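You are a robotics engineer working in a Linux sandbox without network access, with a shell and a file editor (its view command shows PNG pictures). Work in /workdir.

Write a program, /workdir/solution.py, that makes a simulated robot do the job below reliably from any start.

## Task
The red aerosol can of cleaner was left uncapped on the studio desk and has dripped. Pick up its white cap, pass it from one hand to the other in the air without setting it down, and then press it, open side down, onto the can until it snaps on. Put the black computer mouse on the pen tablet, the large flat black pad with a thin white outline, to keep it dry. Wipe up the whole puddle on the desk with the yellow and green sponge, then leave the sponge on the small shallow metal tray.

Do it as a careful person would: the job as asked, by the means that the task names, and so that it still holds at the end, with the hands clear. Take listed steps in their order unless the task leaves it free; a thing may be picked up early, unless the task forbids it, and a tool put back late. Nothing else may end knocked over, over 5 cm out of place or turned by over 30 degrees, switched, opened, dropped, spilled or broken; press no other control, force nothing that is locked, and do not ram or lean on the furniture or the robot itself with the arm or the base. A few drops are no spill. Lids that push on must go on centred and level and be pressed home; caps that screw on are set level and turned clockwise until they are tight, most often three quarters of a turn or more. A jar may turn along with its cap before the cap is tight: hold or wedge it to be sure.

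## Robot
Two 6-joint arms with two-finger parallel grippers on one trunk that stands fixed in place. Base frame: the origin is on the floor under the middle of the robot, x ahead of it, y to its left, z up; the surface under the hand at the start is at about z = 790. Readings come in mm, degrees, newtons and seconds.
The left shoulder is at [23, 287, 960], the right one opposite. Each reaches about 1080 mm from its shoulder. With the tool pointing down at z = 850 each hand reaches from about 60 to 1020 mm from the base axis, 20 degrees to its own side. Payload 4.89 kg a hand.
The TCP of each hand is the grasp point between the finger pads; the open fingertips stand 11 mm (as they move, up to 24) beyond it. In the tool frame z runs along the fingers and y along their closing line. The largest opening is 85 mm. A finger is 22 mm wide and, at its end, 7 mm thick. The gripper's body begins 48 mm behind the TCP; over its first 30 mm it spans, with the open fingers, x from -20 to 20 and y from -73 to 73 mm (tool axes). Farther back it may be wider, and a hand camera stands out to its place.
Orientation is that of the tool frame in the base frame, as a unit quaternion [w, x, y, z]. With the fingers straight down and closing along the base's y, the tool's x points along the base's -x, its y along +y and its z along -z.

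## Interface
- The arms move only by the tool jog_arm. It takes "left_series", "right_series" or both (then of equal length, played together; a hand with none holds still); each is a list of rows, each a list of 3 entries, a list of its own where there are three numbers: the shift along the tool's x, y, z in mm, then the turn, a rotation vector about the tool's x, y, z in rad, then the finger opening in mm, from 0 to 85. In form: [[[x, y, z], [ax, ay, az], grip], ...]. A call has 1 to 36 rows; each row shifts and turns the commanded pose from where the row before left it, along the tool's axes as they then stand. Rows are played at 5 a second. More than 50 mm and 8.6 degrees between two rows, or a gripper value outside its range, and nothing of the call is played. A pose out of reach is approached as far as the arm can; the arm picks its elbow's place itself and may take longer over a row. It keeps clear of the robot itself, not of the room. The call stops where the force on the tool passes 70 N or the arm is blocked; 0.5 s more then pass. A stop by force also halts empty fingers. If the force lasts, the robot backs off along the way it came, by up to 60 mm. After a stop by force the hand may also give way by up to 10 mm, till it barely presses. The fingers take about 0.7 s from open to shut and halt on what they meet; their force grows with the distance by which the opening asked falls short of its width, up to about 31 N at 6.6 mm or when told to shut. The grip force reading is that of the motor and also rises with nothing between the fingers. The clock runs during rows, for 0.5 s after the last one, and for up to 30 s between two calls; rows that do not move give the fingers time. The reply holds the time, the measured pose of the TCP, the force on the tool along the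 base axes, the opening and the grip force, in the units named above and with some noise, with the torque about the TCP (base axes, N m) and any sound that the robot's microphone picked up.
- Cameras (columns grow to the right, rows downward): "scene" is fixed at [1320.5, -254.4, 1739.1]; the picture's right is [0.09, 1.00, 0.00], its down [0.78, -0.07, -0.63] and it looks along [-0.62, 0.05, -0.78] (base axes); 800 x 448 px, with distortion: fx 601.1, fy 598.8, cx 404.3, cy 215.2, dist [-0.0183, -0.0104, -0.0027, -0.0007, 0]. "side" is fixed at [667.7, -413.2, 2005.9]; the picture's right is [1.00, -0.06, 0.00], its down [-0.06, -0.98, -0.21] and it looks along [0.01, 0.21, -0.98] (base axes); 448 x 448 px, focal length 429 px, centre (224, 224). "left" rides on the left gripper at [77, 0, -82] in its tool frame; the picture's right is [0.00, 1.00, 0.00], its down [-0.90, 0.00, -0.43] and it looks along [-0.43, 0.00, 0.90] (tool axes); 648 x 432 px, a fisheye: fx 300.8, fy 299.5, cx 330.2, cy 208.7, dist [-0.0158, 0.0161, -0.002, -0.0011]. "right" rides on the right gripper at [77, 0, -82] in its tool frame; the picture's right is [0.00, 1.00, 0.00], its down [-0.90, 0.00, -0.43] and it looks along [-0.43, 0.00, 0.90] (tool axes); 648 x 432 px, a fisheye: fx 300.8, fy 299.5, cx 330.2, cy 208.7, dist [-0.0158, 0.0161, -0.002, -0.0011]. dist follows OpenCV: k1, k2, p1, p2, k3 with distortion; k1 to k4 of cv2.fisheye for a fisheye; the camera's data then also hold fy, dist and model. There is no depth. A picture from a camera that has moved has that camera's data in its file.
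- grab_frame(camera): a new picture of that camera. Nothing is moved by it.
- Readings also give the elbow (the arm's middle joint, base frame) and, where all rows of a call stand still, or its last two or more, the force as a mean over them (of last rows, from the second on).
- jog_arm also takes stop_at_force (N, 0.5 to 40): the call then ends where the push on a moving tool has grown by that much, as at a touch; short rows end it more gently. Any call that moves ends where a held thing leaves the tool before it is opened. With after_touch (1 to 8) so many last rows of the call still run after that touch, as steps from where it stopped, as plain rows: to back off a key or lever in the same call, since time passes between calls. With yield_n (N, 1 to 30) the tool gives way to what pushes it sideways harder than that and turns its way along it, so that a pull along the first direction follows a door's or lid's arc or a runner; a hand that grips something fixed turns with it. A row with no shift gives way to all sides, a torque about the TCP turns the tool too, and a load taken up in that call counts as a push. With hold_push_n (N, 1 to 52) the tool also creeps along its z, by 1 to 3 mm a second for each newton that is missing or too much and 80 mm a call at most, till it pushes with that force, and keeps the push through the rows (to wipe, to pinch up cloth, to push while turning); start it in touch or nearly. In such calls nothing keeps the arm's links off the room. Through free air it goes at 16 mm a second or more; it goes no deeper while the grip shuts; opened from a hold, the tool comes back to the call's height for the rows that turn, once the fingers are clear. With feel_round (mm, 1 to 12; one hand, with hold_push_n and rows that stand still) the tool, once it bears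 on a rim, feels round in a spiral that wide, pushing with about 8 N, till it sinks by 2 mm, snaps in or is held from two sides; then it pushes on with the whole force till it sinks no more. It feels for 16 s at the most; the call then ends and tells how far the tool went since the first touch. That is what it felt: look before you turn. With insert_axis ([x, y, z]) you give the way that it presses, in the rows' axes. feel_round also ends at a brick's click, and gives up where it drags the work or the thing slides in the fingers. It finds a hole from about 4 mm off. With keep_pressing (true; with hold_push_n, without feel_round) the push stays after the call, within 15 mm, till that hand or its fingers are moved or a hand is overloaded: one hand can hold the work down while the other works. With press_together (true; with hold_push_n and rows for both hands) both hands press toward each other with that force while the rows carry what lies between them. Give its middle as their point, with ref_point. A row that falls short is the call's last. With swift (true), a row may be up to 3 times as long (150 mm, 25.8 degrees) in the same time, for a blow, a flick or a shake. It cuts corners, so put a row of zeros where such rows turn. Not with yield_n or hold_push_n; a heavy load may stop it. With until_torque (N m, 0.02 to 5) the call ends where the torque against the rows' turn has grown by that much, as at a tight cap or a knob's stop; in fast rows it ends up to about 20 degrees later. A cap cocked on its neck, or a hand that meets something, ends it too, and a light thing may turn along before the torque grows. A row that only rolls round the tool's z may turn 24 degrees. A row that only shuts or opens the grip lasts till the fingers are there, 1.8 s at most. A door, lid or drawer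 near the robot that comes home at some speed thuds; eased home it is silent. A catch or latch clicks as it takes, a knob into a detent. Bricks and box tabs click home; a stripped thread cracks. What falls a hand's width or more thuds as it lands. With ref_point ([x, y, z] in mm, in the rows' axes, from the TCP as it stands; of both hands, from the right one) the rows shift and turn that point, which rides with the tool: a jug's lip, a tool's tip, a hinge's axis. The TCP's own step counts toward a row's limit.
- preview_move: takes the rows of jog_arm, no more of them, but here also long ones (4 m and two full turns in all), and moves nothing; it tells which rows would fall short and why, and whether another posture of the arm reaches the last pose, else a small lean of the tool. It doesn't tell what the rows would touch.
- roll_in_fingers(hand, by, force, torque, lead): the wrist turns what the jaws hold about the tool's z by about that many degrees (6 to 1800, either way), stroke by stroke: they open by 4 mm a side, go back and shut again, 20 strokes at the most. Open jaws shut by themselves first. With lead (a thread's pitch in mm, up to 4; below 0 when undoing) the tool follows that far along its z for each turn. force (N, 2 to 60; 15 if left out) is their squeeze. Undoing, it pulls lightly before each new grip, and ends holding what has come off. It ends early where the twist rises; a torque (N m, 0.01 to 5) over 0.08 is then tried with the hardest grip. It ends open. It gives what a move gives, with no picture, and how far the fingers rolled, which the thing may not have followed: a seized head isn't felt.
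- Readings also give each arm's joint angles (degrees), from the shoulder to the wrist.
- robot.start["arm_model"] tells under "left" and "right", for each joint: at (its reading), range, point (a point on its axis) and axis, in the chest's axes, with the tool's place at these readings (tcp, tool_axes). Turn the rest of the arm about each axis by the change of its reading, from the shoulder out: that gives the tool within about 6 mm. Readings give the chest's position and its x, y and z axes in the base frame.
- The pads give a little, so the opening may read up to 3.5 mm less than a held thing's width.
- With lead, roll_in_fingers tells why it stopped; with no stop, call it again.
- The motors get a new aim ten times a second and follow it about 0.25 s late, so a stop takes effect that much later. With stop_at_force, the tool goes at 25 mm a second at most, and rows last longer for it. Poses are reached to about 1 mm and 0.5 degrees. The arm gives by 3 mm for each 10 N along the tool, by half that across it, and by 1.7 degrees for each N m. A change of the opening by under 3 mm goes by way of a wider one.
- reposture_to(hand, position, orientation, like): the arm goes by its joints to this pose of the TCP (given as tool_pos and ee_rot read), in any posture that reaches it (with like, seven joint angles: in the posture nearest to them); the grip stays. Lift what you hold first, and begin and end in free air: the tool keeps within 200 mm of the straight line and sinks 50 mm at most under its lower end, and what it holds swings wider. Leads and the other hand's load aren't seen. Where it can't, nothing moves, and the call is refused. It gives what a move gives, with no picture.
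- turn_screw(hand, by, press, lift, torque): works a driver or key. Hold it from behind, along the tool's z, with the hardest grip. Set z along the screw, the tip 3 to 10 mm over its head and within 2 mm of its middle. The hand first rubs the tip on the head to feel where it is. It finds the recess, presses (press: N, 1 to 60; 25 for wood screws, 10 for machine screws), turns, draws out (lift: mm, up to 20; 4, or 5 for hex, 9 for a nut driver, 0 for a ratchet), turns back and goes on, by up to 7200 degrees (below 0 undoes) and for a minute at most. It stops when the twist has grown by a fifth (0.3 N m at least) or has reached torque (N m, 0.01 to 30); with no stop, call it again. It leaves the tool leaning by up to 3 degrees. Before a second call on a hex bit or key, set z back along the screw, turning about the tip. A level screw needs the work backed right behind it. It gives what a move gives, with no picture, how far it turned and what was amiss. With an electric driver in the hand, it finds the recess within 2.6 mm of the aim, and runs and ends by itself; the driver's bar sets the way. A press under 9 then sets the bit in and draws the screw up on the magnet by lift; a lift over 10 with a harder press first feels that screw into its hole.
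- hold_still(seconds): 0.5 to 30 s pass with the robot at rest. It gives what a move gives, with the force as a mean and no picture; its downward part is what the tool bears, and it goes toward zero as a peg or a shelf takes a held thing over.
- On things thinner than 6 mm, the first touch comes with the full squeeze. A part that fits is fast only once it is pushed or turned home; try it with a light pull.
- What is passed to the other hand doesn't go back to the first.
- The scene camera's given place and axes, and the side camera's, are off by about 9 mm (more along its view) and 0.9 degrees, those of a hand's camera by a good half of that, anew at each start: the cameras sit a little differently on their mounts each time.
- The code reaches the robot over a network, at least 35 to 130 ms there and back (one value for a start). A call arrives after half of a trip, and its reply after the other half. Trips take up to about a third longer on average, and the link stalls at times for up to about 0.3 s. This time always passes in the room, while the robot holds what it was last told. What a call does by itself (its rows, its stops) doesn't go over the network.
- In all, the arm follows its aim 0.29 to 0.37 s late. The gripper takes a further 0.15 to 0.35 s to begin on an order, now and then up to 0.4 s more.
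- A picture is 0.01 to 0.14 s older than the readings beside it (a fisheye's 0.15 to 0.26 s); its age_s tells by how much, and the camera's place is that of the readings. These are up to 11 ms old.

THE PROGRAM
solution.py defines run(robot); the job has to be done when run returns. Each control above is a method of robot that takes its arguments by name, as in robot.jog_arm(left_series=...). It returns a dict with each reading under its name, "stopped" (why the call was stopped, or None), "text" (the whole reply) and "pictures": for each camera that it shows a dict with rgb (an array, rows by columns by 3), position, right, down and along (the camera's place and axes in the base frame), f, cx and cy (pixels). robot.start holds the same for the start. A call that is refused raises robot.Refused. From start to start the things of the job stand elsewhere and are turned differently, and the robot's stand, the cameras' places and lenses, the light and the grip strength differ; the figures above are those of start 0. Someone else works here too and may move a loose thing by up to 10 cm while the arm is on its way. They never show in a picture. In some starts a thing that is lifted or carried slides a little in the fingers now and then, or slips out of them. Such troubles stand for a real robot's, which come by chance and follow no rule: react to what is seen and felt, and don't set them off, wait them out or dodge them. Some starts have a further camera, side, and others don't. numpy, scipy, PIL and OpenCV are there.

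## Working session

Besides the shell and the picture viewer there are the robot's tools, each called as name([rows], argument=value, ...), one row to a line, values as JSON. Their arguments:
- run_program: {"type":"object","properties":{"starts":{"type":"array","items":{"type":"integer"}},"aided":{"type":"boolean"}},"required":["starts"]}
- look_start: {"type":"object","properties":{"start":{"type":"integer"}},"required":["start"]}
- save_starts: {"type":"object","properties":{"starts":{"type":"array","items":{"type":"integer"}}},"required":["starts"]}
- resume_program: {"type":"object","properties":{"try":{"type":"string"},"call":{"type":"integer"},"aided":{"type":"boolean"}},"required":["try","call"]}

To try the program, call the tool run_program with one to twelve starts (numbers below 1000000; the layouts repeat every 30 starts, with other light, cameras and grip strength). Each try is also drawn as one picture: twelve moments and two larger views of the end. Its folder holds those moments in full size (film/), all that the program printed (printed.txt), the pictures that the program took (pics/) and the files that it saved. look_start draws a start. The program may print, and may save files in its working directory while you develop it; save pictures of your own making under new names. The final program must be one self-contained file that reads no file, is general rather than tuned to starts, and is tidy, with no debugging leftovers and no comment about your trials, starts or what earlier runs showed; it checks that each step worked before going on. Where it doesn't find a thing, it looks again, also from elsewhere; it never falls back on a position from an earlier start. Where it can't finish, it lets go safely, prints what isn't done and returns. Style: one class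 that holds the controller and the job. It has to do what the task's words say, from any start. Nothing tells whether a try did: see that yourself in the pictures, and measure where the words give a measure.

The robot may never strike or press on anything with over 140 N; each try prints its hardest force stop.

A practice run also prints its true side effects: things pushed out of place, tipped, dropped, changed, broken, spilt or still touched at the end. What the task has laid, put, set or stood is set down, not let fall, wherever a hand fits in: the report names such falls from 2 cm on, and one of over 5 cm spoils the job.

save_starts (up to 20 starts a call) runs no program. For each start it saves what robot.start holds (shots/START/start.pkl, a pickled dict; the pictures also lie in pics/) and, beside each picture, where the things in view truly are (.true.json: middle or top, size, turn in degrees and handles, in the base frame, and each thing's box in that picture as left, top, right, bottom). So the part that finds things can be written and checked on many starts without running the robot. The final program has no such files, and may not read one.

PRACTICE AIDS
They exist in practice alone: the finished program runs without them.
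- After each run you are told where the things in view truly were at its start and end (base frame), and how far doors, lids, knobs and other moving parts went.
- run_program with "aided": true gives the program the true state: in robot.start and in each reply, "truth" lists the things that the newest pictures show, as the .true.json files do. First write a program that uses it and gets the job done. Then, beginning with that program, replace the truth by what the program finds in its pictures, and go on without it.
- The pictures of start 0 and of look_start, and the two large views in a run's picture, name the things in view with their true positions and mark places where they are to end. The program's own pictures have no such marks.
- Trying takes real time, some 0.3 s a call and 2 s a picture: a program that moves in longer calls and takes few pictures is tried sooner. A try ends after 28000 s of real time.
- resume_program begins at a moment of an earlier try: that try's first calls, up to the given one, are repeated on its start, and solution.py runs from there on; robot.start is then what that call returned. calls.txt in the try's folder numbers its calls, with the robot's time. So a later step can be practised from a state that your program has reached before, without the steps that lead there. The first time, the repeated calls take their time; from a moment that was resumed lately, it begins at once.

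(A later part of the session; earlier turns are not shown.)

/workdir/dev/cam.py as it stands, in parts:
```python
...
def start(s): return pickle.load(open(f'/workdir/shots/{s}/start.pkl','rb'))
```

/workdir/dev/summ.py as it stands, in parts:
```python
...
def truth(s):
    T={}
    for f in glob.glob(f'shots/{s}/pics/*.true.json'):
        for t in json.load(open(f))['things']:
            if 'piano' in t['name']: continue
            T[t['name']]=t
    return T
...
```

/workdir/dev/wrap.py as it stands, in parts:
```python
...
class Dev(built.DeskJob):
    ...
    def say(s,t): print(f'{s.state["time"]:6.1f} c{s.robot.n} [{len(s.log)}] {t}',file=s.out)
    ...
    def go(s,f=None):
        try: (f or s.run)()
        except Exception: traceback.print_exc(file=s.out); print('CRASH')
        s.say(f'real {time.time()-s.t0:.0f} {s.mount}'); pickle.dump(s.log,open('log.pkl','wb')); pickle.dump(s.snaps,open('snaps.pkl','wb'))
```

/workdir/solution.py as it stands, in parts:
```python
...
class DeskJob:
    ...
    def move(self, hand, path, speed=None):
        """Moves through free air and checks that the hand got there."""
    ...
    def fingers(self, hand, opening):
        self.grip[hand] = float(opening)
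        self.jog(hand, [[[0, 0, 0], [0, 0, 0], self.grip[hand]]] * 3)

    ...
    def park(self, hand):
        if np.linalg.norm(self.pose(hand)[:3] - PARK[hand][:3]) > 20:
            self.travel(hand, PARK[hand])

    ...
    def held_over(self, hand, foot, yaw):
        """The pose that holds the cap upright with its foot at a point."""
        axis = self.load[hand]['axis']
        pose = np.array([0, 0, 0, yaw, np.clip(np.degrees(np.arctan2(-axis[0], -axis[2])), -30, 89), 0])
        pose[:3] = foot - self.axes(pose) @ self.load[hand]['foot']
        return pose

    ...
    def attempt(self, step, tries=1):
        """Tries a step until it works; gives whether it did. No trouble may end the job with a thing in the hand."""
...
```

```bash
cd /workdir; cat dev/p_job.py
```

```text
    # Looking for things

    def survey(self):
        """Looks over the desk with both hands, calibrates their cameras and finds everything."""
        views = [self.make_view(hand, self.state['pictures'][hand]) for hand in SIDE]
        for hand in SURVEY:
            for pose in SURVEY[hand]:
                self.move(hand, pose)
                views.append(self.look(hand))
        self.calibrate(views)
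        self.note(views)
        if len(self.place) < len(SIZE) or self.puddle is None or self.keys is None:
            self.note(views + [view for hand in SIDE for view in self.sweep(hand, 1)])

    def note(self, views):
        """Finds in the views whatever is not known yet."""
        for name in ('can', 'tablet', 'tray', 'cap', 'mouse', 'sponge'):
            place = None if name in self.place else self.find(name, views)
            if place is not None:
                self.place[name] = place
                self.say(f'the {name} is at {place[:2].round()}')
        if self.keys is None and 'can' in self.place:
            self.keys = self.find_keys(views)
        if self.puddle is None:
            self.wet = self.find_puddle(views)
            if len(self.wet):
                self.puddle, self.front = self.wet, self.wet[:, 0].min()

    def sweep(self, hand, variant):
        """Pictures of a hand's half of the desk; each variant takes them from elsewhere."""
        self.park(self.other(hand))
        views = []
        for pose in SURVEY[hand]:
            pose = np.add(pose, ((0, 0, 0, 0, 0, 0), (40, -70 * SIDE[hand], 0, -0.5 * pose[3], 15, 0))[variant])
            if self.room(hand, pose) > 10:
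                self.travel(hand, pose)
                views.append(self.look(hand))
        return views

    def review(self):
        """Looks whether someone has moved any of the things."""
        views = []
        for hand in SIDE:
            self.park(self.other(hand))
            self.travel(hand, SURVEY[hand][1])
            views.append(self.look(hand))
        for name in list(self.place):
            self.has_moved(name, views)

    def view_of(self, hand, point, distance=280, aside=0, direction=(0, 0, -1)):
        self.travel(hand, self.view_pose(hand, point, distance, aside, direction))
        return self.look(hand)

    def update(self, name, views):
        """Looks for a thing round its last place; gives whether the views show it."""
        x, y = self.place[name][:2]
        place = self.find(name, views, (x - 135, x + 135, y - 135, y + 135))
        if place is None:
            return False
        if name in ('mouse', 'sponge', 'tray', 'tablet'):
            place[3] = self.place[name][3] + self.wrap(place[3] - self.place[name][3], 180)
        if np.linalg.norm(place[:2] - (x, y)) > 15:
            self.say(f'the {name} is now at {place[:2].round()}')
        self.place[name] = place
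        return True

    def has_moved(self, name, views):
        """Whether the views show a thing well away from its last place, which is kept otherwise."""
        before = self.place[name]
        self.update(name, views)
        if np.linalg.norm(self.place[name][:2] - before[:2]) < 20:
            self.place[name] = before
        return self.place[name] is not before

    def locate(self, name, hand=None):
        """Finds a thing anew: from above its last place, from the side, then all over the desk."""
        if name in self.place:
            hand = hand or ('left' if self.place[name][1] > 0 else 'right')
            self.park(self.other(hand))
            views = []
            for distance, aside in ((330 if name in ('can', 'tablet') else 260, 0), (340, 70)):
                views.append(self.view_of(hand, self.place[name], distance, aside))
                if self.update(name, views):
                    return
        for variant in (0, 1):
            views = [view for hand in SIDE if not self.load[hand] for view in self.sweep(hand, variant)]
            place = self.find(name, views) if views else None
            if place is not None:
                self.place[name] = place
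                return
        raise RuntimeError(f'the {name} is nowhere to be seen')

    # Picking up and setting down

    def drag(self, name):
        """Draws a thing that cannot be gripped where it lies into the open."""
        self.locate(name)
        hand, start, end = self.choose_drag(name)
        if not hand:
            return
        self.park(self.other(hand))
        self.grip[hand] = 20.0 if name == 'sponge' else 8.0
        self.travel(hand, self.raised(start, 50))
        if not self.feel(hand, self.raised(start, -9), 2, 3):
            raise RuntimeError(f'the fingertips did not meet the {name}')
        end[2] = self.pose(hand)[2]
        self.follow(hand, end, 5)
        self.place[name][:2] = self.pose(hand)[:2]
        self.move(hand, self.raised(end, 50), 15)
        self.say(f'the {name} is drawn into the open')

    def approach(self, hand, name, style):
        """Brings the open fingers down round a thing, looking on the way; gives whether it stayed in place."""
        self.park(self.other(hand))
        self.grip[hand] = 85.0
        expected = self.place[name].copy()
        self.travel(hand, self.backed(self.grasps(name, expected, style), 100))
        for stage, tolerance in ((45, 12), (0, 6)):
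            if not self.update(name, [self.look(hand)]):
                self.move(hand, self.backed(self.grasps(name, expected, style), 100))
                self.locate(name, hand)
                return False
            grasp = self.grasps(name, self.place[name], style)
            shift = np.linalg.norm(self.place[name][:2] - expected[:2])
            if shift > tolerance or self.grasp_room(hand, name, grasp) < 1:
                self.move(hand, self.backed(self.grasps(name, expected, style), 100))
                return False
            expected = self.place[name].copy()
            self.grip[hand] = float(OPEN[name])
            if stage:
                self.move(hand, self.backed(grasp, stage), 20)
            elif self.feel(hand, grasp, 4):
                if self.pose(hand)[2] > grasp[2] + 8:
                    raise RuntimeError(f'the {hand} hand met something on its way down to the {name}')
                self.move(hand, self.raised(self.pose(hand), 5), 5)
        return True

    def pick(self, name, targets=()):
        """Picks a thing up with the hand that suits its targets; gives that hand."""
        if name not in self.place:
            self.locate(name)
        for margin in (9 if name == 'sponge' else 1, 1, 1, 0, 0):
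            hand, style = self.choose_cap_grasp() if name == 'cap' else self.choose_grasp(name, targets, margin)
            if not hand:
                self.drag(name)
            elif self.approach(hand, name, style):
                grasp = self.pose(hand)
                self.close_on(hand, name, self.place[name])
                self.load[hand]['pitch'] = style[1]
                self.move(hand, self.raised(grasp, HOVER if name == 'mouse' else 45), 12)
                return hand
        raise RuntimeError(f'the {name} is not where it can be gripped')

    def put(self, hand, target):
        """Sets a hand's load down on a target, or else on a free place for the other hand."""
        name = self.load[hand]['name']
        poses, rooms, faults = self.put_options(hand, name, target, [self.load[hand]['pitch']])
        faults = faults + abs(poses[..., 3] - self.pose(hand)[3]) / 30
        pose = self.pick_best(poses, rooms, faults, f'to set the {name} down')
        pose[2] = self.support(pose[:2]) + self.load[hand]['height']
        if name == 'sponge':
            self.travel(hand, self.raised(pose, 40))
        elif not self.carry(hand, pose):
            self.say(f'the {name} has shifted in the fingers or touched something')
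        elif self.has_moved(target, [self.look(hand)]):
            return
        self.set_down(hand)

    def set_down(self, hand):
        """Lowers a hand's load until it touches, and lets go."""
        name, pose = self.load[hand]['name'], self.pose(hand)
        level = self.support(pose[:2])
        pose[2] = DESK + self.load[hand]['height'] - (6 if name == 'mouse' else 14)
        if self.state[hand + '_force'][2] < 2 and not self.feel(hand, pose, 2, 3):
            self.say(f'the {name} was not felt to touch down')
        pose = self.pose(hand)
        self.release(hand)
        self.place[name] = np.r_[pose[:2], level, pose[3], 0, 0]
        self.laid.add(name)
        self.say(f'the {name} is set down at {pose[:2].round()}')
        self.withdraw(hand, name, pose)

    def withdraw(self, hand, name, pose):
        """Lifts the open hand off a thing and looks where that lies."""
        for _ in range(4):
            self.move(hand, [self.backed(pose, 40), self.backed(pose, 100)], 15)
            view = self.look(hand)
            if name != 'sponge' or not self.sponge_in_hand(hand, view):
                break
            self.say('the sponge clings to a finger')
            self.laid.discard(name)
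            self.move(hand, self.raised(pose, 8), 15)
            self.jog(hand, [[[0, shift, 0], [0, 0, 0], 85] for shift in (8, -16, 16, -16, 8)])
        if not self.update(name, [view]):
            self.locate(name, hand)

    def sponge_in_hand(self, hand, view):
        """Whether a view shows the sponge between the fingers."""
        pose = self.pose(hand)
        points = self.grid((-20, 0, -12, 13), 8, 2).reshape(-1, 3) @ self.axes(pose).T + pose[:3]
        column, row = self.project(view, points).astype(int).T
        tint = view['tint'][row, column]
        return np.mean(self.colour('green', tint) | self.colour('yellow', tint)) > 0.3

    def rests_on(self, name, target):
        """Whether a thing lies well within the tablet or squarely on the tray."""
        if name not in self.place or target not in self.place:
            return False
        place = self.place[name]
        if target == 'tray':
            return (np.all(abs(self.within(target, place)) < (14, 11))
                    and abs(self.wrap(place[3] - self.place[target][3], 180)) < 20)
        return np.all(abs(self.within(target, self.placed(self.solid(name), place))) < (205, 92))

    def check_on(self, name, target):
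        """Looks from two sides whether a thing lies on its target, which it may hide."""
        hand = 'left' if self.place[name][1] > -100 else 'right'
        self.park(self.other(hand))
        views = [self.view_of(hand, self.place[name], 300, aside) for aside in (0, 80)]
        if not self.update(name, views):
            self.locate(name)
            return False
        if target == 'tablet':
            if not self.update(target, views):
                self.locate(target)
            return self.rests_on(name, target)
        _, place, _ = self.fit_solid(name, views, self.place[name], [0, 1, 2, 3])
        if place[2] > DESK + 7 and self.rests_on(name, target):
            return True
        self.update(target, views)
        return False

    def bring(self, name, target):
        """Brings a thing onto a target, by way of the desk and the other hand if one cannot reach both."""
        for _ in range(5):
            hand = self.holder(name)
            if name in self.laid and self.rests_on(name, target) and self.check_on(name, target):
                return
            if target not in self.place:
                self.locate(target)
            hand = hand or self.pick(name, [target])
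            rooms = self.put_options(hand, name, target, [self.load[hand]['pitch']])[1]
            if target == 'tray' and rooms[:len(self.goals(target))].max() > 10:
                if not self.update(target, [self.view_of(hand, self.place[target], 245)]):
                    self.locate(target, hand)
            self.put(hand, target)
        raise RuntimeError(f'the {name} does not lie on the {target}')

    # The cap

    def cap_pose(self, hand, foot, turn=0):
        """The level hand that holds the upright cap from the side with the cap's foot at this point."""
        yaw = self.bearing(hand, np.asarray(foot)) + turn
        return self.backed(np.r_[foot[:2], foot[2] + 21, yaw, 83, 0], 6)

    def choose_cap_grasp(self):
        """The hand and the style of grasp for the cap; the other hand has to reach the can."""
        styles = np.array(list(itertools.product(range(-180, 181, 10), (0, 10, 20))), float)
        options = []
        for hand in [self.other(self.giver)] if self.passed else SIDE:
            poses = self.grasps('cap', self.place['cap'], styles)
            rooms = self.grasp_room(hand, 'cap', poses)
            rooms = rooms if self.passed else np.minimum(rooms, self.press_turn(self.other(hand))[1])
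            merit = np.where(rooms >= LEAST_ROOM, np.minimum(rooms, COMFORT), -np.inf) + 10 * (hand == 'left')
            merit -= 0.5 * styles[:, 1] + abs(poses[:, 3] + 65 * SIDE[hand]) / 15
            options.append((merit.max(), hand, styles[merit.argmax()]))
        merit, hand, style = max(options, key=lambda option: option[0])
        return (hand, style) if np.isfinite(merit) else (None, None)

    def examine_cap(self):
        """Finds the fallen cap and looks from three sides how it lies."""
        self.tilt = 0
        self.locate('cap')
        place = self.place['cap']
        hand = 'left' if place[1] > -100 else 'right'
        self.park(self.other(hand))
        views = []
        for turn in np.radians(self.bearing(hand, place) + np.array([-70, 0, 70])):
            views.append(self.view_of(hand, place, 280, 0, (0.7 * np.cos(turn), 0.7 * np.sin(turn), -0.7)))
        if not (self.update('cap', views) and self.find_posture(views)):
            raise RuntimeError('it is not plain how the cap lies')
        self.say('the cap ' + {0: 'stands upright', 90: 'lies on its side', 180: 'stands open side up'}[self.tilt])

    def tip_cap(self):
        """Turns the fallen cap a step toward standing open side down."""
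        hand, style, end = self.choose_tip([self.other(self.giver)] if self.passed else SIDE)
        if not hand:
            self.drag('cap')
        elif self.approach(hand, 'cap', style):
            grasp, axis = self.pose(hand), self.cap_axis(self.place['cap'])
            self.close_on(hand, 'cap', self.place['cap'])
            self.move(hand, self.raised(grasp, 45), 12)
            self.travel(hand, self.raised(end, 40))
            self.tilt, self.laid_toward = 0, (self.axes(end) @ self.axes(grasp).T @ axis)[:2]
            self.set_down(hand)

    def right_cap(self):
        """Stands the cap open side down again after a fall."""
        for _ in range(6):
            self.examine_cap()
            if not self.tilt:
                self.fallen = False
                return
            self.tip_cap()
        raise RuntimeError('the cap does not stand open side down')

    def press_turn(self, hand):
        """The best direction from which a hand presses the cap on, and the room that it has there."""
        foot = self.place['can'][:3] + (0, 0, CAP_SEAT)
        turns = np.arange(-40, 41, 10)
        rooms = self.room(hand, [self.cap_pose(hand, foot, turn) for turn in turns], 57, ('can', 'cap'), alone=True)
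        best = np.argmax(np.minimum(rooms, COMFORT) - abs(turns) / 5)
        return turns[best], rooms[best]

    def pass_cap(self, giver):
        """Passes the cap in the air: the giver holds it from above, the other hand takes it from the side."""
        taker, now = self.other(giver), self.pose(giver)
        feet = np.array([(now[0] + dx, now[1] + dy, DESK + dz) for dx in range(-30, 121, 30)
                         for dy in range(-90, 91, 30) for dz in (215, 235, 255)])
        taking = np.array([self.cap_pose(taker, foot) for foot in feet])
        giving = np.c_[feet + (0, 0, CAP_GRIP), taking[:, 3] - 90 * SIDE[giver], np.tile(now[4:], (len(feet), 1))]
        rooms = np.minimum(self.room(giver, [giving, self.backed(giving, 70)], 75, alone=True),
                           self.room(taker, [taking, self.backed(taking, 100)], 85, alone=True)).min(0)
        faults = np.linalg.norm(feet[:, :2] - now[:2] - (20, 0), axis=1) / 10 + (feet[:, 2] - DESK - 215) / 8
        give = self.pick_best(giving, rooms, faults, 'to pass the cap')
        take = self.cap_pose(taker, give[:3] - (0, 0, CAP_GRIP))
        self.grip[taker] = 85.0
        if np.linalg.norm(self.pose(taker)[:3] - give[:3]) < 260:
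            self.park(taker)
        self.travel(giver, give)
        self.travel(taker, self.backed(take, 130))
        place = np.r_[give[:3] - (0, 0, CAP_GRIP), 0, 0, 0]
        seen = self.cap_in_hand(giver, [self.look(hand) for hand in SIDE])
        if np.linalg.norm(seen[:3] - place[:3]) > 7:
            place, take = seen, self.cap_pose(taker, seen)
        self.move(taker, self.backed(take, 60))
        if self.feel(taker, take, 6):
            self.move(taker, self.backed(take, 100))
            raise RuntimeError('the second hand met something before the cap')
        self.close_on(taker, 'cap', place)
        self.load[giver], self.passed = None, True
        self.fingers(giver, 72)
        self.move(giver, self.backed(give, 75), 25)
        self.fingers(taker, 0)
        self.say(f'the cap is passed from the {giver} hand to the {taker}')

    def watch_can(self, hand, yaw):
        """Brings a hand to where it sees the can's top across the direction of the other hand."""
        top = self.place['can'][:3] + (0, 0, 190)
        turn, pitch, distance = np.array(list(itertools.product(range(-30, 31, 10), (10, 20, 30), (240, 280)))).T
        poses = np.stack(np.broadcast_arrays(*top, yaw - 90 * SIDE[hand] + turn, pitch, 0), -1)
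        poses[:, :3] = top - (self.axes(poses) @ (-0.36, 0, 0.93)) * distance[:, None] - self.axes(poses) @ CAMERA
        faults = abs(turn) / 5 + abs(pitch - 30) / 3 + distance / 20
        self.grip[hand] = 85.0
        self.travel(hand, self.pick_best(poses, self.room(hand, poses), faults, 'to watch the can from'))

    def cap_in_hand(self, hand, views):
        """Where the cap that a hand holds really is; it may have slid down in the fingers."""
        pose = self.pose(hand)
        foot, axis = (self.axes(pose) @ self.load[hand][key] for key in ('foot', 'axis'))
        place = np.r_[pose[:3] + foot, 0, np.degrees(np.arcsin(-axis[1])), np.degrees(np.arctan2(axis[0], axis[2]))]
        fits = [self.fit_solid('cap', views, self.raised(place, -slide), [0, 1, 2, 4, 5]) for slide in (0, 10)]
        quality, seen, _ = max(fits, key=lambda fit: fit[0])
        return seen if quality > 0.3 else place

    def held_over(self, hand, foot, yaw):
        """The pose that holds the cap upright with its foot at a point."""
        axis = self.load[hand]['axis']
        pose = np.array([0, 0, 0, yaw, np.clip(np.degrees(np.arctan2(-axis[0], -axis[2])), -30, 89), 0])
        pose[:3] = foot - self.axes(pose) @ self.load[hand]['foot']
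        return pose

    def centre_cap(self, hand):
        """Brings the cap level over the can's axis, going by both hands' views of the two; gives the hand's yaw."""
        watcher = self.other(hand)
        for _ in range(6):
            can = self.place['can']
            yaw = self.bearing(hand, can) + self.press_turn(hand)[0]
            above = self.held_over(hand, can[:3] + (0, 0, 212), yaw)
            if np.linalg.norm(self.pose(hand)[:2] - above[:2]) > 25:
                self.watch_can(watcher, yaw)
                if not self.update('can', [self.look(watcher)]):
                    self.locate('can', watcher)
                if np.linalg.norm(self.place['can'][:2] - can[:2]) > 25:
                    continue
                self.travel(hand, self.raised(above, 15))
            self.move(hand, above, 12)
            views = [self.look(watcher), self.look(hand)]
            cap = self.cap_in_hand(hand, views)
            self.remember_load(hand, cap)
            if not self.update('can', views[:1]):
                self.locate('can', watcher)
                self.watch_can(watcher, yaw)
                continue
            self.place['can'] = self.fit_solid('can', views, self.place['can'], [0, 1])[1]
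            if np.linalg.norm(cap[:2] - self.place['can'][:2]) < 5 and abs(cap[4:]).max() < 6:
                return yaw
        raise RuntimeError('the cap is not centred and level over the can')

    def bears_can(self, hand, weight):
        """Whether the can adds to the weight in the hand when the cap is lifted a little; it is set down again."""
        pose = self.pose(hand)
        self.follow(hand, self.raised(pose, 6), 1.5)
        return self.weigh(hand) > weight + 1.5 and self.feel(hand, self.raised(pose, -5), 6, 1)

    def press_cap(self, hand):
        """Presses the cap down onto the can until it is heard to snap on or felt to hold."""
        yaw = self.centre_cap(hand)
        seat = self.held_over(hand, self.place['can'][:3] + (0, 0, CAP_SEAT), yaw)
        self.move(hand, self.raised(seat, 42), 10)
        weight, self.heard = self.weigh(hand), ''
        self.feel(hand, self.raised(seat, 5), 12, 4)
        if self.pose(hand)[2] < seat[2] + 10:
            for force in (20, 30, 8):
                if force < 10 or 'snap' not in self.heard:
                    self.feel(hand, np.r_[self.pose(hand)[:2], seat[2] - 14, seat[3:]], force, 1.5)
            if 'snap' in self.heard or self.bears_can(hand, weight):
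                self.say('the cap has snapped on')
                return
        self.move(hand, self.raised(seat, 48), 12)
        self.watch_can(self.other(hand), yaw + self.random.uniform(-30, 30))
        raise RuntimeError('the cap did not snap on')

    def cap_sits(self, views):
        """Whether the views show the cap seated on the can."""
        place = self.raised(self.place['can'], CAP_SEAT)
        quality, seen, colours = self.fit_solid('cap', views, place, [2, 4, 5])
        return quality > 0.3 and self.looks_like('cap', colours) and abs(seen[2] - place[2]) < 6

    def cap_on_can(self):
        """Looks from two sides whether the cap sits on the can."""
        self.locate('can', self.giver)
        views = []
        for turn in (-40, 20):
            self.watch_can(self.giver, self.bearing(self.other(self.giver), self.place['can']) + turn)
            views.append(self.look(self.giver))
        return self.cap_sits(views)

    def lift_off_can(self, hand):
        """Takes the cap that has slipped onto the can up again, to press it on properly."""
        place = self.raised(self.place['can'], CAP_SEAT)
        take = self.cap_pose(hand, place, self.press_turn(hand)[0])
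        self.grip[hand] = 85.0
        self.travel(hand, self.backed(take, 100))
        if self.feel(hand, take, 3):
            self.move(hand, self.backed(take, 100))
            raise RuntimeError(f'the {hand} hand met something before the cap')
        self.close_on(hand, 'cap', place)
        self.fallen = False

    def cap_can(self):
        """Picks the cap up, passes it to the other hand and presses it onto the can."""
        if self.passed and not self.holder('cap') and self.cap_on_can():
            if self.capped:
                return
            self.lift_off_can(self.other(self.giver))
        if 'can' not in self.place:
            self.locate('can')
        if self.fallen:
            if self.holder('cap'):
                self.let_go(self.holder('cap'))
            self.right_cap()
        if not self.holder('cap'):
            hand = self.pick('cap')
            self.spare = self.spare or [self.pose(hand)[:2]]
            self.giver = self.giver if self.passed else hand
        taker = self.other(self.giver)
        if self.load[self.giver]:
            self.pass_cap(self.giver)
        self.press_cap(taker)
        self.release(taker)
        self.capped = True
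        self.move(taker, self.backed(self.pose(taker), 90), 20)
        if not self.cap_sits([self.look(self.giver)]):
            raise RuntimeError('the cap is not seen on the can')

    # The puddle

    def inspect(self, hand):
        """The points that may still be wet; each further look is aimed at what was hidden so far."""
        views, aim = [], self.puddle.mean(0)
        for _ in range(4):
            views.append(self.view_of(hand, aim, 300))
            wet, hidden = self.find_residue(views, 105 if len(self.wipe_yaws) < 4 else 0)
            if len(hidden) < 10:
                return wet
            aim = hidden[np.linalg.norm(hidden - self.puddle.mean(0), axis=1).argmax()]
        return np.r_[wet, hidden]

    def wipe(self):
        """Wipes with the sponge over what is wet, and checks that the camera shows no wet spot any more."""
        if self.puddle is None:
            self.note([view for hand in SIDE for variant in (0, 1) for view in self.sweep(hand, variant)])
        if self.puddle is None:
            raise RuntimeError('the puddle is nowhere to be seen')
        targets = ['puddle'] + ['tray'] * ('tray' in self.place)
        hand = self.holder('sponge') or self.pick('sponge', targets)
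        lanes = self.strokes(hand, self.wipe_yaws[-1] if self.wipe_yaws else None)
        start = lanes[0][0]
        self.travel(hand, self.raised(start, 50))
        if not self.feel(hand, self.raised(start, -15), 2.5, 4):
            raise RuntimeError('the sponge did not touch the desk')
        for lane in lanes:
            lane[:, 2] = self.pose(hand)[2]
            if self.follow(hand, lane, 7, hold_push_n=6):
                raise RuntimeError('the sponge met something')
        self.move(hand, self.raised(self.pose(hand), 50), 15)
        self.wipe_yaws.append(start[3])
        self.wet = self.inspect(hand)
        if len(self.wet):
            raise RuntimeError(f'the desk is not yet seen to be dry at {self.wet.mean(0).round()}')
        self.spare.append(self.puddle.mean(0))

    # The job

    def say(self, text):
        print(f'{self.state["time"]:6.1f} s: {text}')

    def back_off(self):
        """Lifts both hands clear after a step went wrong."""
        for hand in SIDE:
            pose = self.pose(hand)
            if pose[2] < DESK + 100:
                self.follow(hand, self.backed(pose, 70), 15)

    def attempt(self, step, tries=1):
        """Tries a step until it works; gives whether it did. No trouble may end the job with a thing in the hand."""
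        for _ in range(tries):
            try:
                self.back_off()
                step()
                return True
            except Exception as trouble:
                self.say(str(trouble))
        return False

    def let_go(self, hand):
        """Sets what a hand still holds down on the freest place."""
        name, pose = self.load[hand]['name'], self.pose(hand)
        places = [np.r_[spot, DESK, self.bearing(hand, spot)] for spot in self.spare + [pose[:2]]]
        place = max(places, key=lambda place: self.clearance(name, place))
        self.attempt(lambda: self.travel(hand, self.raised(np.r_[place, 0, 0], self.load[hand]['height'] + 50)))
        if self.load[hand]:
            self.set_down(hand)

    def run(self):
        self.attempt(self.survey, 2)
        steps = (('press the cap onto the can', self.cap_can),
                 ('put the mouse on the tablet', lambda: self.bring('mouse', 'tablet')),
                 ('wipe up the puddle', self.wipe),
                 ('put the sponge on the tray', lambda: self.bring('sponge', 'tray')))
        undone = []
        for label, step in steps:
            if self.attempt(step, 12):
                self.say(f'done: {label}')
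            else:
                undone.append(label)
            for hand in SIDE:
                if self.load[hand] and step != self.wipe:
                    self.attempt(lambda: self.let_go(hand), 2)
            if step not in (self.wipe, steps[-1][1]):
                self.attempt(self.review)
        for hand in SIDE:
            self.attempt(lambda: self.park(hand), 2)
        print('Not done: ' + ', '.join(undone) if undone else 'The job is done.')


def run(robot):
    DeskJob(robot).run()
```

```bash
cd /workdir; cat dev/p_move.py dev/p_head.py
```

```text
    # Moving

    def jog(self, hand, rows, **options):
        """Plays rows; gives why they were stopped, or None. Raises if the hand has lost its load."""
        for first in range(0, len(rows), 36):
            self.state = self.robot.jog_arm(**{hand + '_series': rows[first:first + 36]}, **options)
            self.heard += str(self.state.get('heard') or '')
            stopped = self.state['stopped']
            if self.load[hand] and (self.is_empty(hand) or 'left the tool' in (stopped or '')):
                name, pose = self.load[hand]['name'], self.pose(hand)
                self.release(hand)
                if name == 'cap':
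                    self.fallen, self.laid_toward = True, np.zeros(2)
                self.place[name] = np.r_[pose[:2], self.support(pose[:2]), pose[3], 0, 0]
                raise RuntimeError(f'the {name} slipped out of the {hand} hand')
            if stopped:
                return stopped
        return None

    def is_empty(self, hand):
        opening, force = self.state[hand + '_opening'], self.state[hand + '_gripper_force']
        return opening < 10 or (opening < self.grip[hand] + 1 and force < 2)

    def follow(self, hand, path, speed=None, **options):
        """Moves along a path of poses with a soft start and end, at most at speed mm a row."""
        speed = speed or (28 if self.load[hand] else 45)
        path = np.vstack([self.pose(hand), path])
        steps = np.diff(path, axis=0)
        effort = np.maximum(np.linalg.norm(steps[:, :3], axis=1) / speed, abs(steps[:, 3:]).sum(1) / 8)
        total = np.r_[0, np.cumsum(effort + 1e-6)]
        u = np.linspace(0, 1, int(1.5 * total[-1]) + 2)
        u = u if options else u * u * (3 - 2 * u)
        poses = np.stack([np.interp(u * total[-1], total, column) for column in path.T], 1)
        axes = self.axes(poses)
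        rows = [[(a.T @ shift).tolist(), Rotation.from_matrix(a.T @ b).as_rotvec().tolist(), self.grip[hand]]
                for a, b, shift in zip(axes, axes[1:], np.diff(poses[:, :3], axis=0))]
        return self.jog(hand, rows + [[[0, 0, 0], [0, 0, 0], self.grip[hand]]], **options)

    def move(self, hand, path, speed=None):
        """Moves through free air and checks that the hand got there."""
        goal = np.reshape(path, (-1, 6))[-1]
        stopped = self.follow(hand, path, speed)
        miss = self.pose(hand) - goal
        if not stopped and (np.linalg.norm(miss[:3]) > 2.5 or abs(miss[3:]).max() > 1.5):
            stopped = self.follow(hand, goal, speed) if np.linalg.norm(miss[:3]) < 30 else None
            miss = self.pose(hand) - goal
        if stopped or np.linalg.norm(miss[:3]) > 8 or abs(miss[3:]).max() > 5:
            raise RuntimeError(f'the {hand} hand did not get to {np.round(goal)}: {stopped or "it fell short"}')

    def travel(self, hand, goal):
        self.move(hand, self.route(hand, np.asarray(goal, float))[1:])

    def carry(self, hand, goal):
        """Carries a load low, and by touch near other things; gives whether it got there as it was gripped."""
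        opening, low = self.state[hand + '_opening'], DESK + self.load[hand]['height'] + HOVER + 7
        for near, stretch in itertools.groupby(self.low_route(hand, goal), lambda pose: pose[2] > low):
            if not near:
                self.move(hand, list(stretch))
            elif self.feel(hand, list(stretch), 2, 10):
                return False
            if abs(self.state[hand + '_opening'] - opening) > 2.5 or self.state[hand + '_force'][2] > 2:
                return False
        return True

    def feel(self, hand, goal, force, speed=6):
        """Moves gently toward a pose; gives whether the hand met something on the way."""
        return self.follow(hand, goal, speed, stop_at_force=force) is not None

    def weigh(self, hand):
        """The weight that a hand bears."""
        self.state = self.robot.hold_still(seconds=1)
        return -self.state[hand + '_mean force'][2]

    def fingers(self, hand, opening):
        self.grip[hand] = float(opening)
        self.jog(hand, [[[0, 0, 0], [0, 0, 0], self.grip[hand]]] * 3)

    def close_on(self, hand, name, place):
        """Shuts the fingers on a thing at a place and checks that they hold it."""
        self.fingers(hand, SHUT[name])
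        opening = self.state[hand + '_opening']
        if not HELD[name][0] < opening < HELD[name][1] or self.state[hand + '_gripper_force'] < 3:
            self.fingers(hand, OPEN[name])
            raise RuntimeError(f'the {hand} hand missed the {name}: it closed to {opening} mm')
        pose = self.pose(hand)
        self.load[hand] = dict(name=name, height=pose[2] - place[2])
        self.remember_load(hand, place)
        self.place.pop(name, None)
        self.laid.discard(name)

    def remember_load(self, hand, place):
        """Notes how the thing at this place sits in the hand: its surface, foot and upward axis in the tool frame."""
        pose, load = self.pose(hand), self.load[hand]
        points, (foot, top) = ((self.placed(p, place) - pose[:3]) @ self.axes(pose)
                               for p in (self.solid(load['name']), [(0, 0, 0), (0, 0, 1)]))
        load.update(points=points, foot=foot, axis=top - foot)

    def release(self, hand):
        name = self.load[hand]['name']
        self.load[hand] = None
        for opening in (46, 56, 66, 80) if name == 'sponge' else (85,):
            self.fingers(hand, opening)

    def park(self, hand):
        if np.linalg.norm(self.pose(hand)[:3] - PARK[hand][:3]) > 20:
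            self.travel(hand, PARK[hand])

    def holder(self, name):
        return next((hand for hand in SIDE if self.load[hand] and self.load[hand]['name'] == name), None)
"""Caps the spray can, moves the mouse onto the pen tablet, wipes up the puddle and puts the sponge on its tray.

Lengths are in mm and angles in degrees, in the base frame. A pose of a hand is
(x, y, z, yaw, pitch, roll): at pitch 0 the fingers point down and close across the yaw
direction, and a positive pitch tips them toward it.
"""
import itertools

import cv2
import numpy as np
from scipy import fft, ndimage, optimize, spatial
from scipy.spatial.transform import Rotation

SIDE = {'left': 1, 'right': -1}
DESK = 790.0
WORKSPACE = (380.0, 1000.0, -880.0, 520.0)
SIZE = {'cap': (57, 57, 52), 'can': (57, 57, 195), 'mouse': (118, 74, 42), 'sponge': (96, 66, 32),
        'tray': (94, 70, 14), 'tablet': (430, 205, 8)}
LEAST_FIT = {'cap': 0.45, 'can': 0.25, 'mouse': 0.25, 'sponge': 0.2, 'tray': 0.4, 'tablet': 0.4}
CAP_SEAT = 164.0
CAP_GRIP = 41.0
SURVEY = {'right': ((640, -250, 1100, 50, -20, 0), (680, -400, 1080, 0, -25, 0), (640, -560, 1100, -50, -20, 0)),
          'left': ((640, 300, 1100, 50, -20, 0), (680, 160, 1080, 0, -25, 0), (640, 50, 1100, -50, -20, 0))}
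PARK = {'left': (450, 430, 1150, 0, 0, 0), 'right': (450, -480, 1150, 0, 0, 0)}
CAMERA = np.array([77.0, 0.0, -82.0])
OPEN = {'cap': 80, 'mouse': 85, 'sponge': 76}
SHUT = {'cap': 0, 'mouse': 0, 'sponge': 38}
HELD = {'cap': (50, 61), 'mouse': (66, 78), 'sponge': (36, 50)}
LOW = ('tablet', 'tray', 'sponge')
HOVER = 10.0
COMFORT = 30.0
LEAST_ROOM = 3.0


class DeskJob:
    """The controller, the vision and the steps of the job."""

    def __init__(self, robot):
        self.robot = robot
        self.state = robot.start
        self.mount = {hand: np.zeros(6) for hand in SIDE}
        self.grip = {hand: 85.0 for hand in SIDE}
        self.load = {hand: None for hand in SIDE}
        self.place = {}
        self.wet = np.zeros((0, 2))
        self.puddle = None
        self.keys = None
        self.front = WORKSPACE[0]
        self.spare = []
        self.fallen = False
        self.tilt = 0
        self.laid_toward = np.zeros(2)
        self.capped = False
        self.giver = None
        self.passed = False
        self.laid = set()
        self.wipe_yaws = []
        self.heard = ''
        self.random = np.random.default_rng(0)

    # Geometry

    @staticmethod
    def axes(pose):
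        """The tool's axes, as columns, for one pose or many."""
        pose = np.asarray(pose, float)
        angles = np.stack([pose[..., 3], pose[..., 5], 180 - pose[..., 4]], -1).reshape(-1, 3)
        return Rotation.from_euler('ZXY', angles, degrees=True).as_matrix().reshape(*pose.shape[:-1], 3, 3)

    @staticmethod
    def wrap(angle, period=360):
        return (angle + period / 2) % period - period / 2

    @staticmethod
    def bearing(hand, point):
        """The direction of a point from a hand's shoulder."""
        return np.degrees(np.arctan2(point[..., 1] - 420 * SIDE[hand], point[..., 0] - 60))

    def pose(self, hand):
        w, x, y, z = self.state[hand + '_ee_rot']
        yaw, roll, turn = Rotation.from_quat([x, y, z, w]).as_euler('ZXY', degrees=True)
        position = np.array(self.state[hand + '_tool_pos'], float)
        ahead = self.bearing(hand, position)
        return np.r_[position, ahead + self.wrap(yaw - ahead), self.wrap(180 - turn), roll]

    def backed(self, pose, distance):
        """Poses drawn back along the fingers."""
        pose = np.array(pose, float)
        pose[..., :3] -= distance * self.axes(pose)[..., 2]
        return pose

    @staticmethod
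    def raised(pose, height):
        return np.add(pose, (0, 0, height, 0, 0, 0))

    @staticmethod
    def placed(points, place):
        """Points of a thing at a place: (x, y, z of its foot, yaw, lean about x, lean about y)."""
        return Rotation.from_euler('zxy', place[3:], degrees=True).apply(points) + place[:3]

    @staticmethod
    def fingertip(opening):
        """How far the fingertips stand beyond the grasp point."""
        return np.interp(opening, (0, 30, 58, 74, 85), (24, 23.5, 19.5, 15, 11))

    def finger_parts(self, opening):
        """Pad, knuckle and linkage of both fingers, as points on their edges in the tool frame."""
        y, z = opening / 2, self.fingertip(opening)
        parts = []
        for width, corners in ((11, ((y, z), (y + 8, z), (y + 8, z - 38), (y, z - 38))),
                               (15, ((y, z - 38), (y + 11, z - 36), (y + 31, z - 47), (y + 31, z - 58), (y, z - 58))),
                               (20, ((y - 4, z - 58), (y + 31, z - 58), (58 + opening / 6, -92), (10, -80)))):
            profile = [np.linspace(a, b, 2, endpoint=False) for a, b in zip(corners, np.roll(corners, -1, 0))]
            part = np.array([(x, *p) for x in (-width, width) for p in np.concatenate(profile)])
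            parts += [part, part * (1, -1, 1)]
        return parts

    def solid(self, name):
        """Points on a thing's surface, from the middle of its foot; a lying cap's closed end is toward x."""
        turn = np.exp(1j * np.linspace(0, 2 * np.pi, 36, endpoint=False))
        if name == 'mouse':
            ring = 59 * turn.real + 37j * turn.imag
            profile = [(np.cos(a), 8 + 34 * np.sin(a)) for a in np.linspace(-0.2, 1.5, 10)]
        elif name == 'sponge':
            ring = np.clip(80 * turn.real, -43, 43) + 1j * np.clip(80 * turn.imag, -28, 28) + 5 * turn
            profile = ((1, 2), (1, 30))
        elif name == 'cap':
            ring, profile = turn, ((28.5, 0), (27.3, 48.5), (26.3, 51), (24, 52))
        else:
            top = ((28.5, 212), (25.5, 216)) if self.capped else ((25, 170), (17, 183), (7, 194))
            ring, profile = turn, ((28, 0), (28, 160), *top)
        points = np.array([(scale * p.real, scale * p.imag, height) for scale, height in profile for p in ring])
        if name == 'cap' and self.tilt:
            points = Rotation.from_euler('y', self.tilt, degrees=True).apply(points - (0, 0, 26))
            points[:, 2] -= points[:, 2].min()
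        return points

    def cap_axis(self, place):
        """The direction from the cap's open end to its closed one."""
        return Rotation.from_euler('yz', (self.tilt, place[3]), degrees=True).apply((0, 0, 1))

    def within(self, name, points):
        """Points (x, y) in a thing's own axes."""
        x, y, _, yaw = self.place[name][:4]
        local = (points[..., 0] - x + 1j * (points[..., 1] - y)) * np.exp(-1j * np.radians(yaw))
        return np.stack([local.real, local.imag], -1)

    def outside(self, name, points):
        """How far points (x, y) lie outside the rectangle round a thing."""
        return np.max(abs(self.within(name, points)) - np.divide(SIZE[name][:2], 2), -1)

    def support(self, point):
        """The height at which a thing with its middle at this point rests."""
        for name in ('tray', 'tablet'):
            if name in self.place and self.outside(name, np.asarray(point)) < 0:
                return DESK + SIZE[name][2]
        return DESK
```

```bash
cd /workdir; cat > dev/test_cap.py <<'END'
import sys; sys.path.insert(0,'/workdir/dev')
import numpy as np
from wrap import Dev
class T(Dev):
    mode=None; used=False
    def jog(s,hand,rows,**o):
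        try: return super().jog(hand,rows,**o)
        finally:
            if s.mode==1: s.heard=''
    def weigh(s,hand):
        w=super().weigh(hand); s.say(f'  weigh {w}'); return w
    def centre_cap(s,hand):
        yaw=super().centre_cap(hand)
        s.say(f"  centred: can {s.place['can']} truth {[ (k,t.get('middle') or t.get('top')) for k,t in s.truth.items() if 'can' in k or 'lid' in k or 'cap' in k]}")
        if not s.used and s.mode==0:
            s.used=True
            s.move(hand,s.held_over(hand,s.place['can'][:3]+(1,1,180),yaw),8)
            s.fingers(hand,85)
        if not s.used and s.mode==2:
            s.used=True
            s.place['can']=s.place['can']+(8,8,0,0,0,0)
        return yaw
def run(robot):
    s=T(robot)
    s.mode=int(round(abs(robot.start['left_tool_pos'][1])+abs(robot.start['right_tool_pos'][0])))%3
    print('mode',s.mode)
    def f():
        s.attempt(s.survey); print('ok',s.attempt(s.cap_can,6))
        for h in ('left','right'): s.attempt(lambda: s.park(h))
    s.go(f)
END
cp dev/test_cap.py solution.py; ls runs | tail -5
```

```text
031_start138
031_start139
031_start140
032_start133
033_start131
```

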